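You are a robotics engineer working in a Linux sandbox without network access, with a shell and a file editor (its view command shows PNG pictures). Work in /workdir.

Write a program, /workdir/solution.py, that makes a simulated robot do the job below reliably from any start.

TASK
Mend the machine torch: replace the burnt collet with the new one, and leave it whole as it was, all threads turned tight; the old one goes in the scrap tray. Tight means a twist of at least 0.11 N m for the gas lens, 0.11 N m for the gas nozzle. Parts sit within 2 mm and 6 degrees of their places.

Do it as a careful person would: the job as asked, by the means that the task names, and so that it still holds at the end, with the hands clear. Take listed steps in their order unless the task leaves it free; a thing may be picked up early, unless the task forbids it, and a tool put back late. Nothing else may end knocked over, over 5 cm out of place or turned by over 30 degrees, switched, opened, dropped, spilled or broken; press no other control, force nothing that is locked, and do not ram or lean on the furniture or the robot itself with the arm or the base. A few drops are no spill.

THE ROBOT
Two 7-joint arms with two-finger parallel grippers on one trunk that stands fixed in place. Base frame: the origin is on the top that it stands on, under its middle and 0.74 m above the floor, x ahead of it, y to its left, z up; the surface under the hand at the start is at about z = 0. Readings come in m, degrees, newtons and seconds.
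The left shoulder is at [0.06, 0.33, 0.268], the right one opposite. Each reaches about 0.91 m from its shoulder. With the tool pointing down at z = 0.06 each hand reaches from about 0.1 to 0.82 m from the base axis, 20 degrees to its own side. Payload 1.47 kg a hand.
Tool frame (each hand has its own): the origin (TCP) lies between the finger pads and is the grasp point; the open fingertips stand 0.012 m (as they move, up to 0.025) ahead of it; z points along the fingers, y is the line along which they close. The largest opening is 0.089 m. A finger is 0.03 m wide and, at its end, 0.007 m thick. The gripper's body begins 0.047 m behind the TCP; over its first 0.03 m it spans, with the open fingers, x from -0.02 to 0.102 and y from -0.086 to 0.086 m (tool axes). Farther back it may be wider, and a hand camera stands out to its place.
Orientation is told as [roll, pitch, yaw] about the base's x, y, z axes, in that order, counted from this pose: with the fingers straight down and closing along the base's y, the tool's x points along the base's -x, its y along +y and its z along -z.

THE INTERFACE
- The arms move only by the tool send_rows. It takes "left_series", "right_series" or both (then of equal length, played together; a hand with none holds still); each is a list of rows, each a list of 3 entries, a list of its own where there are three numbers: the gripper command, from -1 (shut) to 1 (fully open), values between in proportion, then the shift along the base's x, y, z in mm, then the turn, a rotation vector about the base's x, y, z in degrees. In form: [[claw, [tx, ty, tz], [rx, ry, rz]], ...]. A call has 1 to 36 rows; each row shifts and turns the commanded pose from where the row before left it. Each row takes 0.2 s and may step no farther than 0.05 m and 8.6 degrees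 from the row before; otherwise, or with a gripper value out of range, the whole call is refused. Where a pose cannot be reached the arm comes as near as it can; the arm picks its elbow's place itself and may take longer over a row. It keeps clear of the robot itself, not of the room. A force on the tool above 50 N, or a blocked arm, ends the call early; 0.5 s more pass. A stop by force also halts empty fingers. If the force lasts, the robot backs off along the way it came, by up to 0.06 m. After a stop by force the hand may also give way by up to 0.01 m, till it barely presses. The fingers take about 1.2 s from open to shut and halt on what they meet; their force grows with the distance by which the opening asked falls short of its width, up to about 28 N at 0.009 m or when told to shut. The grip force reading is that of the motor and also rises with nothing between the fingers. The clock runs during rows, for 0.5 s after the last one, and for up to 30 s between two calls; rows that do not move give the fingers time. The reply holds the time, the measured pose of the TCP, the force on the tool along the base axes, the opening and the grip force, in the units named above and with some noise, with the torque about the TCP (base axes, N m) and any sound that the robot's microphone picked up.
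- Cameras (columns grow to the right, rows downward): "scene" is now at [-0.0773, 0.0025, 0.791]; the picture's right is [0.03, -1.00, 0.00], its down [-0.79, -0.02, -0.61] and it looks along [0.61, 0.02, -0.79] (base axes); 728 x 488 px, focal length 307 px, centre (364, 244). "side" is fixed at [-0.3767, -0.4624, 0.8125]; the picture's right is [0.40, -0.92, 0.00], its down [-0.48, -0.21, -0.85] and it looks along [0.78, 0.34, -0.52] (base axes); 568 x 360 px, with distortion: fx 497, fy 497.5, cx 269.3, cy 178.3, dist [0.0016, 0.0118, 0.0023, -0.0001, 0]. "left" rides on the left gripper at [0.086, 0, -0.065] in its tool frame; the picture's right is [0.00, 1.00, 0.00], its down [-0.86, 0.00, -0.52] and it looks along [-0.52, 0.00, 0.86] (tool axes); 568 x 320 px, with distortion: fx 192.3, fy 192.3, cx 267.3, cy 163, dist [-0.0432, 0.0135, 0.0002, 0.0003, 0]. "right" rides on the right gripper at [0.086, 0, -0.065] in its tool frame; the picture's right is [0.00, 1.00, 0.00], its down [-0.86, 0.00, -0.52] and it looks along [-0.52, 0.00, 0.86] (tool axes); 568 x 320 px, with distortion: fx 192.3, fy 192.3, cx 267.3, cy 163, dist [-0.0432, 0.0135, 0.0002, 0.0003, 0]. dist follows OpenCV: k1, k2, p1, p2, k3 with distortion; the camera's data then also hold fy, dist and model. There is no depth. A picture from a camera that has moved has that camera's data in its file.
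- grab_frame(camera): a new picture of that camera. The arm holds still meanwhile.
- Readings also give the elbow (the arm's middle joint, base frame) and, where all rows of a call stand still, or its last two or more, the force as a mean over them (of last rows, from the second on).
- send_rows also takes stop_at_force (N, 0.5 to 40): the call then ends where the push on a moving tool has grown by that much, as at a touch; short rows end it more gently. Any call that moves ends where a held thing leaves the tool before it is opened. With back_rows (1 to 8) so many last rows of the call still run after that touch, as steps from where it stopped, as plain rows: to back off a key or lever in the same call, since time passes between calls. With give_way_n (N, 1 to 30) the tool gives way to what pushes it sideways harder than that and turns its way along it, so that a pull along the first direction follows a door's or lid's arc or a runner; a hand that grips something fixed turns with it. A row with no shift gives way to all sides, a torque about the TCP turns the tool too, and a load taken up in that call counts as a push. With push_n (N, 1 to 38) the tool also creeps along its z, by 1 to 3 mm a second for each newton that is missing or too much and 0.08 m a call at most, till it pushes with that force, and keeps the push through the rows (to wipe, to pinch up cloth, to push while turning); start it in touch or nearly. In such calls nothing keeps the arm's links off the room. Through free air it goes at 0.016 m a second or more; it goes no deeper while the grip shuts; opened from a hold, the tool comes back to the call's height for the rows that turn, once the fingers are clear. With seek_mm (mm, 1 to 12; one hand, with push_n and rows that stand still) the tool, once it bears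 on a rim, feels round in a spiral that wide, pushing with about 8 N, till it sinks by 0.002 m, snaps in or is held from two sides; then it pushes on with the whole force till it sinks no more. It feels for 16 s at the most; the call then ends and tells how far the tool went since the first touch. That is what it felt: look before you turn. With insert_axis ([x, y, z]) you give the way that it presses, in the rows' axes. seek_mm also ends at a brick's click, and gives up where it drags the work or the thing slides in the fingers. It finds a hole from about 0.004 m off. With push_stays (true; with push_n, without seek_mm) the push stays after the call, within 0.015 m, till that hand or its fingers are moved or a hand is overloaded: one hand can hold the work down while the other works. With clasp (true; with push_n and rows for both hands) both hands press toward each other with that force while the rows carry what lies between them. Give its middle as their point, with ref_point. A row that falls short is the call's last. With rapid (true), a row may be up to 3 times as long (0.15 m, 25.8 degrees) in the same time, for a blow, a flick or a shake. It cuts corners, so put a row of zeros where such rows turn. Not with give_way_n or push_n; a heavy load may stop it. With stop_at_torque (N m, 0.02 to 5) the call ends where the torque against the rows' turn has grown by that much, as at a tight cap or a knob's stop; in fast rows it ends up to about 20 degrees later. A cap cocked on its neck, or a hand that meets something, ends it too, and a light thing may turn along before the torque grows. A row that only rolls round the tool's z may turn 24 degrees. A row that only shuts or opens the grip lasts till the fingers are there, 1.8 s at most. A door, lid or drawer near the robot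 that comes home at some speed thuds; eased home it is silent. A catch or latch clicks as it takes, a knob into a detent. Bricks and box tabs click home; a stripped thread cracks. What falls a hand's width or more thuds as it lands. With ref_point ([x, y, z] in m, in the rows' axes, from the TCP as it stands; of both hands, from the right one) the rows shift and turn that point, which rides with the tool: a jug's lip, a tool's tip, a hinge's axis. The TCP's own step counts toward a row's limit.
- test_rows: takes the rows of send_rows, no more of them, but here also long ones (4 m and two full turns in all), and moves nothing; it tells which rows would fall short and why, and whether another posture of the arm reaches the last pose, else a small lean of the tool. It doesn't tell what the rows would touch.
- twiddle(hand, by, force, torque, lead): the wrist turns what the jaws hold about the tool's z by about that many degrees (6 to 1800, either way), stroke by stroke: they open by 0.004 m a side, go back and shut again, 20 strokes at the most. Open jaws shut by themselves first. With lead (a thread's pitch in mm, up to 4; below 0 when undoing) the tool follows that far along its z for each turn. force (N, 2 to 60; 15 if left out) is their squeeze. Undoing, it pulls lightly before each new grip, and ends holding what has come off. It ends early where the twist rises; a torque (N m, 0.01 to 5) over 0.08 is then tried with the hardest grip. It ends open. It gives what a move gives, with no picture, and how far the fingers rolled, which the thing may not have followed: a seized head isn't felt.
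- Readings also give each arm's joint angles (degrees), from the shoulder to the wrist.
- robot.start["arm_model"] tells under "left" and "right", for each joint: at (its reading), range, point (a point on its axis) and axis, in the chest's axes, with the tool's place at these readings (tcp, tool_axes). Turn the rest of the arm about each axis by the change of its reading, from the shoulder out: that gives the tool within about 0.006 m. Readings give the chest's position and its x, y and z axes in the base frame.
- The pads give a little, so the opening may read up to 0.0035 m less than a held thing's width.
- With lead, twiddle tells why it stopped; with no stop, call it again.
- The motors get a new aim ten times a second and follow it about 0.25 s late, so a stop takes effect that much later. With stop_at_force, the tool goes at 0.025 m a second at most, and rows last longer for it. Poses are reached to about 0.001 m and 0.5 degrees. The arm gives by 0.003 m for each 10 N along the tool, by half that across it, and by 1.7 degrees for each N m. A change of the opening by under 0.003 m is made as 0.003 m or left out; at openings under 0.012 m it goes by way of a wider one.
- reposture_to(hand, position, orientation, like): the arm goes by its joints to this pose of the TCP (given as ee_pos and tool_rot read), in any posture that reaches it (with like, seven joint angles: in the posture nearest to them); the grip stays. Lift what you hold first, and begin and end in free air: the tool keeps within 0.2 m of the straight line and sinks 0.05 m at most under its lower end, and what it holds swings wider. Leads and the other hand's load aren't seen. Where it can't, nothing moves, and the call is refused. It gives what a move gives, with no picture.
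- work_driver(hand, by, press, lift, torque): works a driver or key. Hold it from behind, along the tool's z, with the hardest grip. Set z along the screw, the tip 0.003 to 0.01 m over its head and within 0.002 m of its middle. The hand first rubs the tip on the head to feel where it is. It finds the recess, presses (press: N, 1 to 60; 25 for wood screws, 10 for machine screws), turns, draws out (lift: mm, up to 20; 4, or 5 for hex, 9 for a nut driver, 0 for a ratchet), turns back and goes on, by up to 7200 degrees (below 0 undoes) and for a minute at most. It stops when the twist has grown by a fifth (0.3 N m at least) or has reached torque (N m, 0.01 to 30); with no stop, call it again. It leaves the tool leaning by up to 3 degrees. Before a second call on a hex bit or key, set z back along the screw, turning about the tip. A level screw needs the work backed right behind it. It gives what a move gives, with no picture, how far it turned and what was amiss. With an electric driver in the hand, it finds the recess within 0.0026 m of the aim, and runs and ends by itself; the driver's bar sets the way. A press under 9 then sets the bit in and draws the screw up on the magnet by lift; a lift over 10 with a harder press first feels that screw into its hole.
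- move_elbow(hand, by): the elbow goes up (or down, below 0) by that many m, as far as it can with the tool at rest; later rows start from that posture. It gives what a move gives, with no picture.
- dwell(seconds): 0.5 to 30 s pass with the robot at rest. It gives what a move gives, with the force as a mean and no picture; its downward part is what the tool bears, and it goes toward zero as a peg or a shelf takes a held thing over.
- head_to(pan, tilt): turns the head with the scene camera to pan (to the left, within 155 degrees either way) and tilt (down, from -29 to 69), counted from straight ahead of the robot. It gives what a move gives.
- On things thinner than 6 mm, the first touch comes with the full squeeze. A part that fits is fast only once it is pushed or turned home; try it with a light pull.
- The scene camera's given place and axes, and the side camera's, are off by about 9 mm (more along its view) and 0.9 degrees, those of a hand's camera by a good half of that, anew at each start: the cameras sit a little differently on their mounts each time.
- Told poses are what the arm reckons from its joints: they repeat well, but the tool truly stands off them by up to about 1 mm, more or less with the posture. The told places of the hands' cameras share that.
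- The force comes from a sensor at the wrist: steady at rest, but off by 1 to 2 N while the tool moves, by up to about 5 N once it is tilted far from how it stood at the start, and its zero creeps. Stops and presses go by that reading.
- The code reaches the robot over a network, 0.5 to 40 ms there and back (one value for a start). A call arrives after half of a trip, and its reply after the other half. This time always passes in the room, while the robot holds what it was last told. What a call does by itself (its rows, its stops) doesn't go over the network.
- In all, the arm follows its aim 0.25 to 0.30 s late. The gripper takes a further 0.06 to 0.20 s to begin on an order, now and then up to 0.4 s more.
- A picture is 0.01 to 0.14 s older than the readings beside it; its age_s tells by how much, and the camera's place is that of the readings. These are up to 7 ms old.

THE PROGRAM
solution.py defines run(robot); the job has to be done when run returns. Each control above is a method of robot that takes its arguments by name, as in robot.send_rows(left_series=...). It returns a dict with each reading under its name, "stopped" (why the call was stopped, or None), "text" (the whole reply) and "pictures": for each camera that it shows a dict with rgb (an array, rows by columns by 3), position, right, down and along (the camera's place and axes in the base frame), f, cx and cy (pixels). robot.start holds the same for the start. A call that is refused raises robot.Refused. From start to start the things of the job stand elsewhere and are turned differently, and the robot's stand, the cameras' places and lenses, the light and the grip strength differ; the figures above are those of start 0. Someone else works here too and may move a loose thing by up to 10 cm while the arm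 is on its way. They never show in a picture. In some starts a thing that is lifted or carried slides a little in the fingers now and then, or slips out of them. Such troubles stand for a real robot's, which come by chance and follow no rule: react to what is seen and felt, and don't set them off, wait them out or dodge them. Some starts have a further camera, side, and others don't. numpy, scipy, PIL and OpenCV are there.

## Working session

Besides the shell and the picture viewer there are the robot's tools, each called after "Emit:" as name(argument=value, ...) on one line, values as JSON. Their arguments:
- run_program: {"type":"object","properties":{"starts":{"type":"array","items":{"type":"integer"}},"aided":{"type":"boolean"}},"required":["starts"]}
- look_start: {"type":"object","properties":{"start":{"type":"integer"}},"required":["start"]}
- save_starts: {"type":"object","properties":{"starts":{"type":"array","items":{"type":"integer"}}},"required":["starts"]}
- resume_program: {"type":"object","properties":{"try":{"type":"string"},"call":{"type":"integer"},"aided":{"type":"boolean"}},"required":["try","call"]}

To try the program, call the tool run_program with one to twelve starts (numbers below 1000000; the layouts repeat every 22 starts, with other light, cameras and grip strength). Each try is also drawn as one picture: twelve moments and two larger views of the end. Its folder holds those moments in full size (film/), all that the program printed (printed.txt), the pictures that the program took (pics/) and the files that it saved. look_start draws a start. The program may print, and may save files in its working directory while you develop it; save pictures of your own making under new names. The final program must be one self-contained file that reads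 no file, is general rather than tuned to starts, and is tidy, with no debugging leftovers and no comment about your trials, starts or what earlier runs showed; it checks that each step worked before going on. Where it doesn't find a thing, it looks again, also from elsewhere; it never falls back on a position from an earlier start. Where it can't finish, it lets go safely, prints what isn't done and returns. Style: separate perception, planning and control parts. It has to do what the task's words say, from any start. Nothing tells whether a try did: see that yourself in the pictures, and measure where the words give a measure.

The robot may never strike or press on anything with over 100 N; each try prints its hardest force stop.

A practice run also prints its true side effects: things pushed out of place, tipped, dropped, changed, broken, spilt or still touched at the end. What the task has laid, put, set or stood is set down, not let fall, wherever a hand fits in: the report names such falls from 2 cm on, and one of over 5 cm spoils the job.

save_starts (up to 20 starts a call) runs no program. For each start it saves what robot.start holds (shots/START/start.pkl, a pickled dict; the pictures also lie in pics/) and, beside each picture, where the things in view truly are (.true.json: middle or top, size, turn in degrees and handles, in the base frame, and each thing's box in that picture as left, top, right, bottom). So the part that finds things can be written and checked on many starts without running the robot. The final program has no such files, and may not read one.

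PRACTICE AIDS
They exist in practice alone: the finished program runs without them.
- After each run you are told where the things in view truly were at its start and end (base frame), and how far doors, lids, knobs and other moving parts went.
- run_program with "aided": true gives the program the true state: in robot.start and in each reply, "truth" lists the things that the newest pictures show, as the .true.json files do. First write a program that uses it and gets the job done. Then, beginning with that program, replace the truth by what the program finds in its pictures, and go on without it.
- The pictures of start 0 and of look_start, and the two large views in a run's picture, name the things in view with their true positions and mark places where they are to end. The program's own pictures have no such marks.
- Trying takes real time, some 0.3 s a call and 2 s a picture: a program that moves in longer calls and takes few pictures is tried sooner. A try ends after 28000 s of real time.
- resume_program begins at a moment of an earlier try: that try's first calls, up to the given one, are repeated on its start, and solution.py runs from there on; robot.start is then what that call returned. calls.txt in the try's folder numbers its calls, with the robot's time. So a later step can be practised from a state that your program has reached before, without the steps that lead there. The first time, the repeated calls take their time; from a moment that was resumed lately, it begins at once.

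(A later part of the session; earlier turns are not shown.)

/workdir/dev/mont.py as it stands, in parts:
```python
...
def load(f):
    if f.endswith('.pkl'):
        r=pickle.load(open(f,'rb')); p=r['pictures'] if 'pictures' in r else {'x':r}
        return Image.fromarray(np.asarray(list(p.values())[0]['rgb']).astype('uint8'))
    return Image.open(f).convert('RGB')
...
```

View /workdir/start0/pics/000_scene.png

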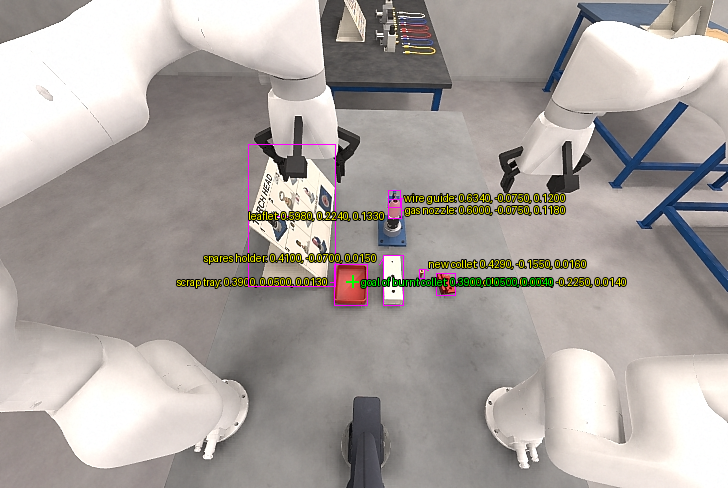

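```bash
cd /workdir && cat > dev/truths.py <<'E'
import json,glob,pickle
import numpy as np
def truth(s):
    T={}
    for f in sorted(glob.glob(f'/workdir/shots/{s}/pics/*.true.json')):
        for t in json.load(open(f))['things']:
            T.setdefault(t['name'],t)
    return T
if __name__=='__main__':
  for s in range(40):
    T=truth(s); st=pickle.load(open(f'/workdir/shots/{s}/start.pkl','rb'))
    def g(n):
        t=T.get(n)
        return '%6.3f %6.3f %4d'%(t['centre'][0],t['centre'][1],t['yaw']) if t else ' '*18
    print('%2d'%s,'|',g('gas nozzle'),'|',g('wire guide')[-4:],'|',g('new collet')[:13],'|',g('spares holder'),'|',g('scrap tray'),'|',g('slotted block')[:13],'|',g('leaflet'),'|','side' in st['pictures'], sorted(set(T)-{'gas nozzle','wire guide','new collet','spares holder','scrap tray','slotted block','leaflet','scrap','insulator ring'}))
E
python3 dev/truths.py; python3 -c "
import pickle
st=pickle.load(open('/workdir/shots/0/start.pkl','rb'))
for k,v in st.items():
    if k not in('pictures',): print(k,':',str(v)[:1500])
print(st['pictures']['scene'].keys())"
```

```text
 0 |  0.600 -0.075    0 |    0 |  0.429 -0.155 |  0.410 -0.070    0 |  0.390  0.050    0 |  0.400 -0.225 |  0.598  0.224    1 | True []
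 1 |  0.650 -0.075    0 |    0 |  0.554  0.008 |  0.460 -0.070    0 |  0.440  0.050    0 |  0.450 -0.225 |  0.737  0.205    6 | True []
 2 |  0.225 -0.100  -90 |  -90 |  0.165  0.004 |  0.230  0.090  -90 |  0.350  0.110  -90 |  0.075  0.100 |  0.542 -0.099  -84 | True []
 3 |  0.650 -0.025    0 |    0 |  0.608  0.090 |  0.460 -0.020    0 |  0.440  0.100    0 |  0.450 -0.175 |                    | True []
 4 |  0.650 -0.075    0 |    0 |  0.614  0.036 |  0.460 -0.070    0 |  0.440  0.050    0 |  0.450 -0.225 |                    | True []
 5 |  0.225 -0.100  -90 |  -90 |  0.104 -0.020 |  0.230  0.090  -90 |  0.350  0.110  -90 |  0.075  0.100 |  0.538 -0.236  -93 | True ['gas lens']
 6 |  0.650 -0.025    0 |    0 |  0.603  0.129 |  0.460 -0.020    0 |  0.477  0.068 -178 |  0.450 -0.175 |                    | True ['gas lens']
 7 |  0.600 -0.075    0 |    0 |  0.324 -0.145 |  0.410 -0.070    0 |  0.390  0.050    0 |  0.400 -0.225 |                    | True []
 8 |  0.650 -0.025    0 |    0 |  0.530 -0.085 |  0.460 -0.020    0 |  0.440  0.100    0 |  0.450 -0.175 |                    | True ['gas lens']
 9 |  0.407 -0.371  -45 |  -45 |  0.396 -0.262 |  0.276 -0.233  -45 |  0.346 -0.134  -45 |  0.159 -0.336 |  0.684 -0.272  -53 | True ['gas lens']
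10 |  0.650 -0.075    0 |    0 |  0.604 -0.148 |  0.460 -0.070    0 |  0.440  0.050    0 |  0.450 -0.225 |                    | True []
11 |  0.600 -0.025    0 |    0 |  0.668  0.058 |  0.410 -0.020    0 |  0.390  0.100    0 |  0.400 -0.175 |  0.625  0.310    7 | True []
12 |  0.600 -0.075    0 |    0 |  0.530 -0.003 |  0.410 -0.070    0 |  0.390  0.050    0 |  0.400 -0.225 |                    | True []
13 |  0.600 -0.025    0 |    0 |  0.587 -0.129 |  0.410 -0.020    0 |  0.390  0.100    0 |  0.400 -0.175 |                    | True []
14 |  0.225 -0.100  -90 |  -90 |  0.327 -0.181 |  0.230  0.090  -90 |  0.350  0.110  -90 |               |  0.553 -0.033  -81 | True ['pointed tungsten electrode']
15 |  0.600  0.075  180 |  180 |  0.678 -0.006 |                    |                    |               |                    | True []
16 |  0.650 -0.025    0 |    0 |  0.780  0.123 |  0.460 -0.020    0 |  0.459  0.073  171 |  0.450 -0.175 |                    | True []
17 |  0.513  0.265   45 |   45 |  0.441  0.057 |  0.375  0.134   45 |  0.298  0.193   33 |  0.477  0.017 |  0.463  0.548   35 | True []
18 |  0.600 -0.025    0 |    0 |  0.542 -0.162 |  0.410 -0.020    0 |  0.390  0.100    0 |  0.400 -0.175 |                    | True ['gas lens']
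19 |  0.225 -0.100  -90 |  -90 |  0.351  0.199 |  0.230  0.090  -90 |  0.350  0.110  -90 |  0.075  0.100 |  0.538 -0.045  -96 | True ['gas lens']
20 |  0.650 -0.025    0 |    0 |  0.564  0.025 |  0.460 -0.020    0 |  0.440  0.100    0 |  0.450 -0.175 |                    | True []
21 |  0.600 -0.025    0 |    0 |  0.472 -0.122 |  0.410 -0.020    0 |  0.390  0.100    0 |  0.400 -0.175 |  0.625  0.282   -7 | True []
22 |  0.600 -0.075    0 |    0 |  0.429 -0.155 |  0.410 -0.070    0 |  0.390  0.050    0 |  0.400 -0.225 |  0.598  0.224    1 | True []
23 |  0.650 -0.075    0 |    0 |  0.554  0.008 |  0.460 -0.070    0 |  0.440  0.050    0 |  0.450 -0.225 |                    | True []
24 |  0.225 -0.100  -90 |  -90 |  0.165  0.004 |  0.230  0.090  -90 |  0.350  0.110  -90 |               |  0.542 -0.099  -84 | True ['gas lens']
25 |  0.650 -0.025    0 |    0 |  0.608  0.090 |  0.460 -0.020    0 |  0.440  0.100    0 |  0.450 -0.175 |                    | True []
26 |  0.650 -0.075    0 |    0 |  0.614  0.036 |  0.460 -0.070    0 |  0.440  0.050    0 |  0.450 -0.225 |                    | True ['gas lens']
27 |  0.225 -0.100  -90 |  -90 |  0.104 -0.020 |  0.230  0.090  -90 |  0.350  0.110  -90 |               |  0.538 -0.236  -93 | True []
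28 |  0.650 -0.025    0 |    0 |  0.603  0.129 |  0.460 -0.020    0 |  0.477  0.068 -178 |  0.450 -0.175 |                    | True []
29 |  0.600 -0.075    0 |    0 |  0.324 -0.145 |  0.410 -0.070    0 |  0.390  0.050    0 |  0.400 -0.225 |                    | True []
30 |  0.650 -0.025    0 |    0 |  0.530 -0.085 |  0.460 -0.020    0 |  0.440  0.100    0 |  0.450 -0.175 |                    | True []
31 |  0.407 -0.371  -45 |  -45 |  0.396 -0.262 |  0.276 -0.233  -45 |  0.346 -0.134  -45 |  0.159 -0.336 |  0.684 -0.272  -53 | True ['gas lens']
32 |  0.650 -0.075    0 |    0 |  0.604 -0.148 |  0.460 -0.070    0 |  0.440  0.050    0 |  0.450 -0.225 |                    | True []
33 |  0.600 -0.025    0 |    0 |  0.668  0.058 |  0.410 -0.020    0 |  0.390  0.100    0 |  0.400 -0.175 |  0.625  0.310    7 | True []
34 |  0.600 -0.075    0 |    0 |  0.530 -0.003 |  0.410 -0.070    0 |  0.390  0.050    0 |  0.400 -0.225 |                    | True []
35 |  0.600 -0.025    0 |    0 |  0.587 -0.129 |  0.410 -0.020    0 |  0.390  0.100    0 |  0.400 -0.175 |  0.700  0.193   -2 | True ['gas lens']
36 |  0.225 -0.100  -90 |  -90 |  0.327 -0.181 |  0.230  0.090  -90 |  0.350  0.110  -90 |               |  0.553 -0.033  -81 | True ['gas lens']
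37 |  0.600  0.075  180 |  180 |  0.678 -0.006 |                    |                    |               |  0.678 -0.243 -174 | True []
38 |  0.650 -0.025    0 |    0 |  0.780  0.123 |  0.460 -0.020    0 |  0.459  0.073  171 |  0.450 -0.175 |  0.693  0.283    9 | True []
39 |  0.513  0.265   45 |   45 |  0.441  0.057 |  0.375  0.134   45 |  0.298  0.193   33 |  0.477  0.017 |  0.463  0.548   35 | True []
stopped : None
text : clock: 0.0
left_ee_pos: [0.3764, 0.1094, 0.425]
left_tool_rot: [-0.1, 0.1, 0.2]
left_force: [0.0, 0.0, 0.0]
left_wrist_torque: [0.0, 0.0, 0.0]
left_width: 0.0887
left_gripper_force: 0.1
left_joint angles: [38.2, -14.9, -2.8, 99.9, -0.6, 95.0, -144.3]
left_elbow: [0.042, 0.3471, 0.5651]
right_ee_pos: [0.4337, -0.3297, 0.3567]
right_tool_rot: [0.0, 0.1, 0.0]
right_force: [0.0, 0.0, 0.0]
right_wrist_torque: [0.0, 0.0, 0.0]
right_width: 0.0887
right_gripper_force: 0.1
right_joint angles: [71.5, -38.0, -49.5, 114.0, -27.9, 92.7, -152.6]
right_elbow: [0.049, -0.488, 0.5198]
chest position: [0.0, -0.0, 0.268]
chest axes: [[1.0, 0.0, 0.0], [0.0, 1.0, 0.0], [0.0, 0.0, 1.0]]
head pan, tilt: [1.8, 52.3]
clock : 0.0
left_ee_pos : [0.3764, 0.1094, 0.425]
left_tool_rot : [-0.1, 0.1, 0.2]
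left_force : [0.0, 0.0, 0.0]
left_wrist_torque : [0.0, 0.0, 0.0]
left_width : 0.0887
left_gripper_force : 0.1
left_joint angles : [38.2, -14.9, -2.8, 99.9, -0.6, 95.0, -144.3]
left_elbow : [0.042, 0.3471, 0.5651]
right_ee_pos : [0.4337, -0.3297, 0.3567]
right_tool_rot : [0.0, 0.1, 0.0]
right_force : [0.0, 0.0, 0.0]
right_wrist_torque : [0.0, 0.0, 0.0]
right_width : 0.0887
right_gripper_force : 0.1
right_joint angles : [71.5, -38.0, -49.5, 114.0, -27.9, 92.7, -152.6]
right_elbow : [0.049, -0.488, 0.5198]
chest position : [0.0, -0.0, 0.268]
chest axes : [[1.0, 0.0, 0.0], [0.0, 1.0, 0.0], [0.0, 0.0, 1.0]]
head pan, tilt : [1.8, 52.3]
arm_model : {'left': {'at': [38.21, -14.95, -2.76, 99.92, -0.58, 95.0, -144.3], 'range': [[-175.0, 175.0], [-116.0, 118.0], [-175.0, 175.0], [-3.0, 181.0], [-175.0, 175.0], [-95.0, 178.0], [-175.0, 175.0]], 'point': [[0.06, 0.33, 0.0], [0.06, 0.33, 0.0], [0.0006, 0.3767, 0.2831], [0.042, 0.3474, 0.2966], [0.3149, 0.1541, 0.4038], [0.3149, 0.1541, 0.4038], [0.3766, 0.1097, 0.3068]], 'axis': [[0.0, 0.0, -1.0], [0.6185, 0.7858, 0.0], [0.2027, -0.1595, -0.9662], [0.5813, 0.8136, -0.0124], [-0.8112, 0.5782, -0.0873], [0.5806, 0.8142, -0.0023], [0.0011, 0.002, 1.0]], 'slides': [False, False, False, False, False, False, False], 'tcp': [0.3765, 0.1094, 0.157], 'tool_axes': [[-1.0, -0.0037, 0.0011], [-0.0037, 1.0, -0.002], [-0.0011, -0.002, -1.0]]}, 'right': {'at': [71.45, -38.03, -49.49, 114.0, -27.95, 92.69, -152.64], 'range': [[-175.0, 175.0], [-116.0, 118.0], [-175.0, 175.0], [-3.0, 181.0], [-175.0, 175.0], [-95.0, 178.0], [-175.0, 175.0]], 'point': [[0.06, -0.33, 0.0], [0.06, -0.33, 0.0], [0.0026, -0.5011, 0.2308], [0.049, -0.4884, 0.2518], [0.3667, -0.3646, 0.3357], [0.3667, -0.3646, 0.3357], [0.434, -0.3297, 0.2386]], 'axis': [[0.0, 0.0, 1.0], [-0.9481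, 0.3181, 0.0], [-0.1959, -0.5841, 0.7877], [-0.4253, 0.7744, 0.4684], [0.8869, 0.4598, 0.0452], [-0.4602, 0.8878, 0.0002], [-0.0016, -0.0006, -1.0]], 'slides': [False, False, False, False, False, False, False], 'tcp': [0.4338, -0.3297, 0.0888], 'tool_axes': [[-1.0, -0.0008, 0.0016], [-0.0008, 1.0, -0.0006], [-0.0016, -0.0006, -1.0]]}}
dict_keys(['position', 'right', 'down', 'along', 'f', 'cx', 'cy', 'age_s', 'rgb'])
```

```bash
cd /workdir && cut -c1-230 runs/014_start0/printed.txt | tail -50; echo; cut -c1-230 runs/013_start0/printed.txt | tail -60
```

```text
grip t 635.7 p [0.5291, -0.2011, 0.0377] r [0.0, 0.1, -60.2] F [0.2, 0.1, 0.8] T [0.0, 0.04, 0.0] w 0.036 g 27.8 
    * gas nozzle [0.599, -0.076, 0.185] [0.036, 0.036, 0.054] yaw -90.0 tilt 0 [0.158, 0.212]
down t 643.9 p [0.5998, -0.0749, 0.1329] r [0.1, 0.1, -60.2] F [0.3, -0.1, 1.0] T [0.05, 0.0, 0.01] w 0.036 g 27.9 stopped in row 3 (right hand): the force on the tool changed by as much as was asked; the commanded pose now lies o
    * gas nozzle [0.6, -0.075, 0.122] [0.036, 0.036, 0.054] yaw -90.0 tilt 0 [0.095, 0.149]
turn t 648.9 p [0.5999, -0.0749, 0.132] r [-0.1, 0.0, 60.0] F [3.5, 2.2, 1.0] T [-0.02, 0.21, 0.01] w 0.036 g 27.4 
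    * gas nozzle [0.6, -0.075, 0.121] [0.036, 0.036, 0.054] yaw 30.0 tilt 0 [0.094, 0.149]
regrip t 654.0 p [0.6003, -0.0755, 0.131] r [-0.2, 0.0, -60.0] F [4.4, 2.3, 0.5] T [0.01, 0.14, -0.02] w 0.036 g 28.0 
turn t 659.4 p [0.5999, -0.0747, 0.1301] r [-0.2, -0.3, 59.7] F [4.4, 4.5, 0.6] T [0.02, 0.17, 0.01] w 0.036 g 28.0 
    * gas nozzle [0.6, -0.075, 0.12] [0.036, 0.036, 0.054] yaw 150.0 tilt 0 [0.093, 0.148]
regrip t 664.7 p [0.5999, -0.0754, 0.1295] r [0.1, -0.2, -59.9] F [4.3, 2.5, 0.0] T [-0.02, 0.1, -0.01] w 0.036 g 27.6 
turn t 670.1 p [0.6002, -0.0746, 0.1284] r [-0.1, -0.4, 59.8] F [4.0, 4.8, 0.4] T [0.25, -0.02, 0.0] w 0.036 g 27.5 
    * gas nozzle [0.6, -0.075, 0.119] [0.036, 0.036, 0.054] yaw -91.0 tilt 0 [0.092, 0.146]
regrip t 676.0 p [0.5999, -0.0754, 0.1274] r [0.1, -0.1, -60.1] F [3.7, 1.6, 0.3] T [0.0, 0.06, -0.03] w 0.036 g 28.1 
turn t 681.0 p [0.6001, -0.0747, 0.1264] r [-0.1, -0.3, 59.6] F [2.9, 3.4, 2.1] T [0.13, 0.3, 0.01] w 0.036 g 27.8 
    * gas nozzle [0.6, -0.075, 0.118] [0.036, 0.036, 0.054] yaw 29.0 tilt 0 [0.091, 0.145]
regrip t 686.6 p [0.6001, -0.0753, 0.125] r [0.1, -0.1, -59.9] F [3.2, 2.5, 0.6] T [-0.07, -0.15, -0.01] w 0.036 g 27.3 
turn t 690.2 p [0.5993, -0.075, 0.1245] r [0.1, 0.1, 179.7] F [1.0, 1.9, 0.3] T [0.11, -0.1, -0.12] w 0.036 g 28.6 stopped in row 12 (right hand): the torque grew by the amount asked; the commanded pose is now the measured one
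    * gas nozzle [0.6, -0.075, 0.118] [0.036, 0.036, 0.054] yaw -92.0 tilt 0 [0.091, 0.145]
turn t 691.8 p [0.5993, -0.0749, 0.1245] r [0.1, 0.1, 177.8] F [-0.3, 0.0, 0.9] T [0.24, -0.07, -0.05] w 0.036 g 27.9 
turn t 693.4 p [0.5993, -0.0749, 0.1245] r [0.1, 0.1, 175.4] F [1.4, 0.4, 0.5] T [0.21, -0.07, 0.12] w 0.036 g 28.0 
    * gas nozzle [0.6, -0.075, 0.118] [0.036, 0.036, 0.054] yaw -96.0 tilt 0 [0.091, 0.145]
turn t 695.0 p [0.5993, -0.0749, 0.1245] r [0.0, 0.2, 173.0] F [0.9, 0.9, 1.3] T [-0.29, 0.32, 0.22] w 0.036 g 27.8 
turn t 696.5 p [0.5993, -0.0749, 0.1245] r [0.0, 0.2, 170.5] F [-0.7, 0.0, 1.2] T [-0.13, 0.0, -0.02] w 0.036 g 27.9 
    * gas nozzle [0.6, -0.075, 0.118] [0.036, 0.036, 0.054] yaw -100.0 tilt 0 [0.091, 0.145]
turn t 698.1 p [0.5993, -0.0749, 0.1245] r [0.0, 0.2, 168.4] F [-0.1, -0.1, 1.2] T [-0.15, 0.13, 0.23] w 0.036 g 27.8 
turn t 699.7 p [0.5989, -0.0747, 0.1245] r [0.0, 0.2, 165.7] F [-0.8, 0.1, 1.3] T [-0.21, 0.24, 0.38] w 0.036 g 28.0 
    * gas nozzle [0.6, -0.075, 0.118] [0.036, 0.036, 0.054] yaw -103.0 tilt 0 [0.091, 0.145]
turn t 701.3 p [0.5994, -0.0749, 0.1246] r [-0.1, 0.3, 163.2] F [1.2, -0.3, 0.5] T [0.27, 0.04, 0.33] w 0.036 g 27.8 
turn t 702.9 p [0.5988, -0.0746, 0.1246] r [0.0, 0.3, 160.4] F [-0.8, 0.7, 0.4] T [0.18, 0.11, 0.35] w 0.0357 g 27.9 
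    * gas nozzle [0.6, -0.075, 0.118] [0.036, 0.036, 0.054] yaw -103.0 tilt 0 [0.091, 0.145]
turn t 704.5 p [0.5994, -0.0748, 0.1247] r [-0.1, 0.3, 158.2] F [0.9, -0.2, 0.5] T [0.05, 0.08, 0.32] w 0.0357 g 28.0 
turn t 706.0 p [0.5988, -0.0745, 0.1247] r [0.0, 0.3, 155.3] F [0.3, 0.2, 0.7] T [-0.02, 0.1, 0.26] w 0.0353 g 27.9 
    * gas nozzle [0.6, -0.075, 0.118] [0.036, 0.036, 0.054] yaw -103.0 tilt 0 [0.091, 0.145]
turn t 707.6 p [0.5993, -0.0747, 0.1248] r [0.0, 0.3, 152.8] F [-0.7, -0.3, 2.6] T [-0.33, 0.24, -0.09] w 0.0347 g 28.2 
turn t 709.2 p [0.599, -0.0744, 0.1245] r [0.0, 0.2, 150.6] F [-1.7, -0.6, 0.7] T [0.45, -0.24, 0.2] w 0.0347 g 28.2 
    * gas nozzle [0.6, -0.075, 0.118] [0.036, 0.036, 0.054] yaw -104.0 tilt 0 [0.091, 0.145]
turn t 710.8 p [0.599, -0.0744, 0.1245] r [-0.1, 0.2, 148.5] F [2.7, 4.3, 1.1] T [-0.16, 0.31, 0.45] w 0.0347 g 27.8 
turn t 712.4 p [0.5988, -0.0743, 0.1244] r [-0.1, 0.2, 146.2] F [2.6, 4.9, 0.5] T [-0.22, 0.22, 0.58] w 0.0353 g 28.1 
    * gas nozzle [0.6, -0.075, 0.118] [0.036, 0.036, 0.054] yaw -107.0 tilt 0 [0.091, 0.145]
turn t 714.0 p [0.5993, -0.0746, 0.1244] r [-0.2, 0.1, 143.2] F [3.1, 3.6, 0.5] T [0.05, -0.02, 0.49] w 0.0353 g 28.1 
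turn t 715.5 p [0.5989, -0.0741, 0.1243] r [0.0, 0.0, 140.7] F [-2.2, 1.1, 1.2] T [0.26, -0.24, 0.28] w 0.0357 g 27.5 
    * gas nozzle [0.6, -0.075, 0.118] [0.036, 0.036, 0.054] yaw -107.0 tilt 0 [0.091, 0.145]

dwell t 602.9 p [0.5993, -0.0752, 0.1256] r [0.0, -0.1, -166.0] F [0.2, 0.5, 0.6] T [-0.02, 0.07, -0.11] w 0.0217 g 27.6 
turn t 604.5 p [0.5993, -0.0752, 0.1256] r [0.0, 0.0, -167.0] F [0.4, 0.1, 0.3] T [-0.01, 0.08, 0.09] w 0.0217 g 27.8 
turn t 606.0 p [0.5993, -0.0752, 0.1256] r [0.1, 0.0, -168.6] F [0.5, 0.1, 0.2] T [0.0, 0.06, 0.11] w 0.0217 g 27.4 
    * gas lens [0.6, -0.075, 0.112] [0.022, 0.022, 0.026] yaw 117.0 tilt 0 [0.099, 0.125]
turn t 607.6 p [0.5993, -0.0752, 0.1256] r [0.1, 0.0, -170.0] F [0.6, 0.0, 0.5] T [0.01, 0.11, 0.11] w 0.0217 g 27.8 
turn t 609.2 p [0.5993, -0.0752, 0.1256] r [0.1, 0.0, -171.6] F [0.6, 0.1, 0.6] T [-0.01, 0.1, 0.13] w 0.0217 g 28.4 
    * gas lens [0.6, -0.075, 0.112] [0.022, 0.022, 0.026] yaw 114.0 tilt 0 [0.099, 0.125]
turn t 610.8 p [0.5993, -0.0751, 0.1256] r [0.1, 0.0, -172.9] F [0.8, 0.6, 0.5] T [-0.12, 0.1, 0.15] w 0.0217 g 27.5 
turn t 612.4 p [0.5993, -0.0751, 0.1255] r [0.2, 0.0, -174.6] F [0.8, 0.3, 0.4] T [-0.07, 0.09, 0.15] w 0.0217 g 28.2 
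    * gas lens [0.6, -0.075, 0.112] [0.022, 0.022, 0.026] yaw 111.0 tilt 0 [0.099, 0.125]
turn t 614.0 p [0.5993, -0.0751, 0.1255] r [0.2, 0.0, -175.9] F [0.9, 0.1, 1.0] T [-0.03, 0.13, 0.18] w 0.0217 g 27.7 
turn t 615.5 p [0.5993, -0.0751, 0.1255] r [0.1, -0.1, -177.5] F [1.0, 0.4, 0.6] T [-0.05, 0.14, 0.15] w 0.0217 g 27.4 
    * gas lens [0.6, -0.075, 0.112] [0.022, 0.022, 0.026] yaw 108.0 tilt 0 [0.099, 0.125]
turn t 617.1 p [0.5993, -0.075, 0.1255] r [0.2, -0.1, -178.8] F [0.6, 0.0, 0.6] T [0.0, 0.1, 0.15] w 0.0217 g 28.6 
turn t 618.7 p [0.5993, -0.075, 0.1255] r [0.2, -0.1, 179.5] F [0.3, 0.3, 0.4] T [-0.02, 0.07, 0.15] w 0.0217 g 28.4 
    * gas lens [0.6, -0.075, 0.112] [0.022, 0.022, 0.026] yaw 106.0 tilt 0 [0.099, 0.125]
turn t 620.3 p [0.5998, -0.0751, 0.1256] r [0.0, 0.0, 174.6] F [2.7, 0.0, 0.6] T [0.04, 0.06, 0.29] w 0.022 g 27.8 
turn t 621.9 p [0.5993, -0.075, 0.1256] r [0.1, -0.1, 169.5] F [-0.3, 0.0, 0.5] T [-0.01, 0.13, 0.19] w 0.0223 g 27.9 
    * gas lens [0.6, -0.075, 0.112] [0.022, 0.022, 0.026] yaw 105.0 tilt 0 [0.099, 0.125]
turn t 623.5 p [0.5996, -0.075, 0.1256] r [0.0, -0.1, 164.5] F [1.0, 0.4, 0.0] T [-0.07, 0.06, 0.17] w 0.0223 g 27.8 
turn t 625.1 p [0.5994, -0.0749, 0.1256] r [0.1, -0.1, 159.2] F [0.4, 0.3, 0.7] T [-0.05, 0.09, 0.11] w 0.0223 g 27.8 
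    * gas lens [0.6, -0.075, 0.112] [0.022, 0.022, 0.026] yaw 105.0 tilt 0 [0.099, 0.125]
```

```bash
cd /workdir && cat dev/e10.py dev/e11.py; cut -c1-230 runs/012_start0/printed.txt | tail -45; head -5 runs/014_start0/calls.txt | cut -c1-300; ls -la --time-style=full-iso runs/*/solution.py runs/*/film.png
```

```text
def run(robot):
    a=Arm(robot,'right',claw=-1)
    a.grip(0.04); a.by(z=45); a.go([0.5505,-0.2795,0.2],Y(-60)); a.go([0.5505,-0.2795,0.031],step=0.025); a.grip(0); a.show('grip')
    a.go([0.55,-0.28,0.2]); a.go([0.6,-0.075,0.2]); a.go([0.6,-0.075,0.19]); a.pic('j0'); a.tell('lens','elec')
    a.by(z=-65,stop_at_force=3); a.show('down'); a.pic('j1'); a.tell('lens','elec')
    for k in range(4):
        a.rows([[-1,[0,0,-0.05],[0,0,-12]]]*5+[[-1,[0,0,0],[0,0,0]]]*2); a.show('turn'); a.pic(); a.tell('lens')
    a.by(z=1.5,settle=3); a.show('pull'); a.by(z=-1.5,settle=3); a.show()
    for k in range(4):
        a.grip(0.036); a.rows([[a.claw,[0,0,0],[0,0,24]]]*10); a.grip(0); a.show('regrip')
        a.rows([[-1,[0,0,-0.05],[0,0,-12]]]*20+[[-1,[0,0,0],[0,0,0]]]*2,stop_at_torque=0.08); a.show('turn'); a.pic(); a.tell('lens')
        if a.last['stopped']: break
def run(robot):
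    a=Arm(robot,'right',claw=-1)
    a.last=robot.dwell(seconds=1); a.show('dwell')
    for k in range(14):
        a.by(yaw=-(1.5 if k<10 else 5),settle=4); a.show('turn'); 
        if k%2: a.pic(); a.tell('lens')
grip t 544.2 p [0.5507, -0.2805, 0.0309] r [0.0, 0.1, -60.0] F [0.2, 0.2, 0.3] T [-0.02, 0.04, 0.0] w 0.022 g 27.8 
    * pointed tungsten electrode [0.6, -0.075, 0.118] [0.004, 0.004, 0.067] yaw 0.0 tilt 0 [0.085, 0.152]
    * gas lens [0.6, -0.075, 0.172] [0.022, 0.022, 0.026] yaw 107.0 tilt 0 [0.159, 0.186]
down t 552.3 p [0.6003, -0.0756, 0.1341] r [0.0, 0.1, -60.0] F [0.5, 0.3, 0.8] T [-0.02, 0.07, 0.0] w 0.022 g 27.9 stopped in row 2 (right hand): the force on the tool changed by as much as was asked; the commanded pose now lies o
    * pointed tungsten electrode [0.6, -0.075, 0.118] [0.004, 0.004, 0.067] yaw 0.0 tilt 0 [0.085, 0.152]
    * gas lens [0.6, -0.075, 0.117] [0.022, 0.022, 0.026] yaw 107.0 tilt 0 [0.104, 0.13]
turn t 554.3 p [0.5995, -0.0758, 0.1339] r [-0.1, 0.0, -120.1] F [-2.9, -0.3, 1.4] T [-0.03, 0.04, 0.02] w 0.022 g 27.4 
    * gas lens [0.6, -0.075, 0.116] [0.022, 0.022, 0.026] yaw 47.0 tilt 0 [0.103, 0.13]
turn t 556.3 p [0.5991, -0.0749, 0.1335] r [0.0, 0.0, 179.9] F [-2.4, 1.5, 0.9] T [-0.07, 0.06, 0.02] w 0.022 g 27.7 
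    * gas lens [0.6, -0.075, 0.116] [0.022, 0.022, 0.026] yaw -13.0 tilt 0 [0.103, 0.129]
turn t 558.4 p [0.5995, -0.0742, 0.1335] r [0.0, -0.1, 119.8] F [0.7, 3.6, -0.6] T [-0.09, 0.07, 0.02] w 0.022 g 28.0 
    * gas lens [0.6, -0.075, 0.116] [0.022, 0.022, 0.026] yaw -73.0 tilt 0 [0.103, 0.129]
turn t 560.4 p [0.6002, -0.0743, 0.1332] r [-0.1, -0.2, 59.8] F [-0.4, 3.4, 1.3] T [-0.09, 0.13, 0.02] w 0.0217 g 28.0 
    * gas lens [0.6, -0.075, 0.116] [0.022, 0.022, 0.026] yaw -133.0 tilt 0 [0.103, 0.129]
pull t 561.8 p [0.6002, -0.0743, 0.1332] r [-0.1, -0.2, 59.8] F [1.3, 4.2, -2.2] T [-0.03, -0.01, 0.02] w 0.0217 g 27.9 
 t 563.1 p [0.6002, -0.0744, 0.1332] r [-0.2, -0.3, 59.8] F [-0.8, 3.0, 1.2] T [-0.01, 0.03, 0.01] w 0.0217 g 27.8 
regrip t 568.0 p [0.6002, -0.0755, 0.1323] r [-0.2, 0.0, -59.8] F [0.3, 0.3, 0.6] T [-0.05, 0.08, 0.01] w 0.0217 g 27.7 
turn t 573.0 p [0.6001, -0.0745, 0.1312] r [0.0, -0.1, 59.7] F [-0.1, 3.3, 1.7] T [-0.03, 0.04, -0.02] w 0.0217 g 27.9 
    * gas lens [0.6, -0.075, 0.115] [0.022, 0.022, 0.026] yaw -13.0 tilt 0 [0.102, 0.128]
regrip t 578.1 p [0.6004, -0.0756, 0.1302] r [0.0, 0.1, -59.9] F [0.4, 0.1, 0.8] T [0.0, 0.09, 0.01] w 0.0217 g 28.2 
turn t 583.1 p [0.6002, -0.0747, 0.1292] r [0.2, 0.0, 59.4] F [-0.2, 3.1, 1.5] T [-0.03, 0.12, 0.01] w 0.0217 g 28.4 
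    * gas lens [0.6, -0.075, 0.114] [0.022, 0.022, 0.026] yaw 106.0 tilt 0 [0.101, 0.127]
regrip t 588.3 p [0.6003, -0.0757, 0.1285] r [-0.2, 0.1, -60.0] F [0.5, 0.2, 1.0] T [-0.05, 0.09, 0.01] w 0.0217 g 28.2 
turn t 593.3 p [0.6001, -0.0745, 0.1275] r [-0.2, -0.1, 59.7] F [0.5, 3.9, 1.9] T [-0.05, 0.11, 0.0] w 0.0217 g 27.2 
    * gas lens [0.6, -0.075, 0.113] [0.022, 0.022, 0.026] yaw -135.0 tilt 0 [0.1, 0.126]
regrip t 598.8 p [0.6003, -0.0756, 0.1262] r [0.0, 0.0, -60.1] F [2.9, 1.2, 0.6] T [0.03, 0.12, 0.01] w 0.0217 g 28.2 
turn t 601.4 p [0.5993, -0.0751, 0.1257] r [0.0, -0.1, -166.2] F [-0.6, 1.2, 0.4] T [-0.03, 0.09, -0.13] w 0.0217 g 27.6 stopped in row 11 (right hand): the torque grew by the amount asked; the commanded pose is now the measured o
    * gas lens [0.6, -0.075, 0.112] [0.022, 0.022, 0.026] yaw 119.0 tilt 0 [0.099, 0.125]
1 1.6 s send_rows
2 4.7 s send_rows
3 7.9 s send_rows
4 9.3 s send_rows
5 11.2 s send_rows
-rw-r--r-- 1 agent agent 1009418 1970-01-01 00:00:00.000000000 +0000 runs/003_start2/film.png
-rw-r--r-- 1 agent agent    2599 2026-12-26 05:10:50.225838690 +0000 runs/003_start2/solution.py
-rw-r--r-- 1 agent agent 1132686 1970-01-01 00:00:00.000000000 +0000 runs/004_start0/film.png
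-rw-r--r-- 1 agent agent    2834 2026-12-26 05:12:58.223526561 +0000 runs/004_start0/solution.py
-rw-r--r-- 1 agent agent 1409983 1970-01-01 00:00:00.000000000 +0000 runs/005_start0/film.png
-rw-r--r-- 1 agent agent    4421 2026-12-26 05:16:13.402021363 +0000 runs/005_start0/solution.py
-rw-r--r-- 1 agent agent 1400435 1970-01-01 00:00:00.000000000 +0000 runs/006_start0/film.png
-rw-r--r-- 1 agent agent    4977 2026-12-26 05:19:11.735007667 +0000 runs/006_start0/solution.py
-rw-r--r-- 1 agent agent 1452605 1970-01-01 00:00:00.000000000 +0000 runs/007_start0/film.png
-rw-r--r-- 1 agent agent    4176 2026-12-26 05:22:08.549954584 +0000 runs/007_start0/solution.py
-rw-r--r-- 1 agent agent 1434627 1970-01-01 00:00:00.000000000 +0000 runs/008_start0/film.png
-rw-r--r-- 1 agent agent    4866 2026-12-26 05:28:35.395082737 +0000 runs/008_start0/solution.py
-rw-r--r-- 1 agent agent 1445964 1970-01-01 00:00:00.000000000 +0000 runs/009_start0/film.png
-rw-r--r-- 1 agent agent    4424 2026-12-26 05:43:12.624027230 +0000 runs/009_start0/solution.py
-rw-r--r-- 1 agent agent 1029848 1970-01-01 00:00:00.000000000 +0000 runs/010_start0/film.png
-rw-r--r-- 1 agent agent    4825 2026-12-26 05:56:03.463356737 +0000 runs/010_start0/solution.py
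-rw-r--r-- 1 agent agent 1135613 1970-01-01 00:00:00.000000000 +0000 runs/011_start0/film.png
-rw-r--r-- 1 agent agent    5381 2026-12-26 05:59:33.006723714 +0000 runs/011_start0/solution.py
-rw-r--r-- 1 agent agent 1058600 1970-01-01 00:00:00.000000000 +0000 runs/012_start0/film.png
-rw-r--r-- 1 agent agent    4775 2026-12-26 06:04:34.117562195 +0000 runs/012_start0/solution.py
-rw-r--r-- 1 agent agent 1129655 1970-01-01 00:00:00.000000000 +0000 runs/013_start0/film.png
-rw-r--r-- 1 agent agent    4135 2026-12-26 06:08:46.194783645 +0000 runs/013_start0/solution.py
-rw-r--r-- 1 agent agent 1128881 1970-01-01 00:00:00.000000000 +0000 runs/014_start0/film.png
-rw-r--r-- 1 agent agent    4682 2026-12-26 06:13:51.495934423 +0000 runs/014_start0/solution.py
```

```bash
cd /workdir && python3 - <<'E'
from PIL import Image
import json
ims=[]
for s in (5,15,17,9):
    ims.append(Image.open(f'shots/{s}/pics/000_scene.png').convert('RGB'))
    print(s,json.load(open(f'shots/{s}/pics/000_scene.json')))
W=Image.new('RGB',(728*2,488*2))
for k,i in enumerate(ims): W.paste(i,((k%2)*728,(k//2)*488))
W.save('/tmp/m.png')
E
```

```text
5 {'position': [-0.0887, 0.0021, 0.779], 'right': [0.0292, -0.9996, 0.0], 'down': [-0.8763, -0.0256, -0.4812], 'along': [0.481, 0.014, -0.8766], 'f': 361.8, 'cx': 364.0, 'cy': 244.0, 'age_s': 0.127}
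15 {'position': [-0.0692, -0.0011, 0.8027], 'right': [-0.0133, -0.9999, 0.0], 'down': [-0.7019, 0.0093, -0.7122], 'along': [0.7122, -0.0094, -0.7019], 'f': 303.3, 'cx': 364.0, 'cy': 244.0, 'age_s': 0.031}
17 {'position': [-0.0835, 0.0166, 0.7858], 'right': [0.2118, -0.9773, 0.0], 'down': [-0.81, -0.1756, -0.5595], 'along': [0.5468, 0.1185, -0.8288], 'f': 303.4, 'cx': 364.0, 'cy': 244.0, 'age_s': 0.039}
9 {'position': [-0.0861, -0.0272, 0.7864], 'right': [-0.3453, -0.9385, 0.0], 'down': [-0.7737, 0.2847, -0.5659], 'along': [0.5311, -0.1954, -0.8244], 'f': 287.8, 'cx': 364.0, 'cy': 244.0, 'age_s': 0.106}
```

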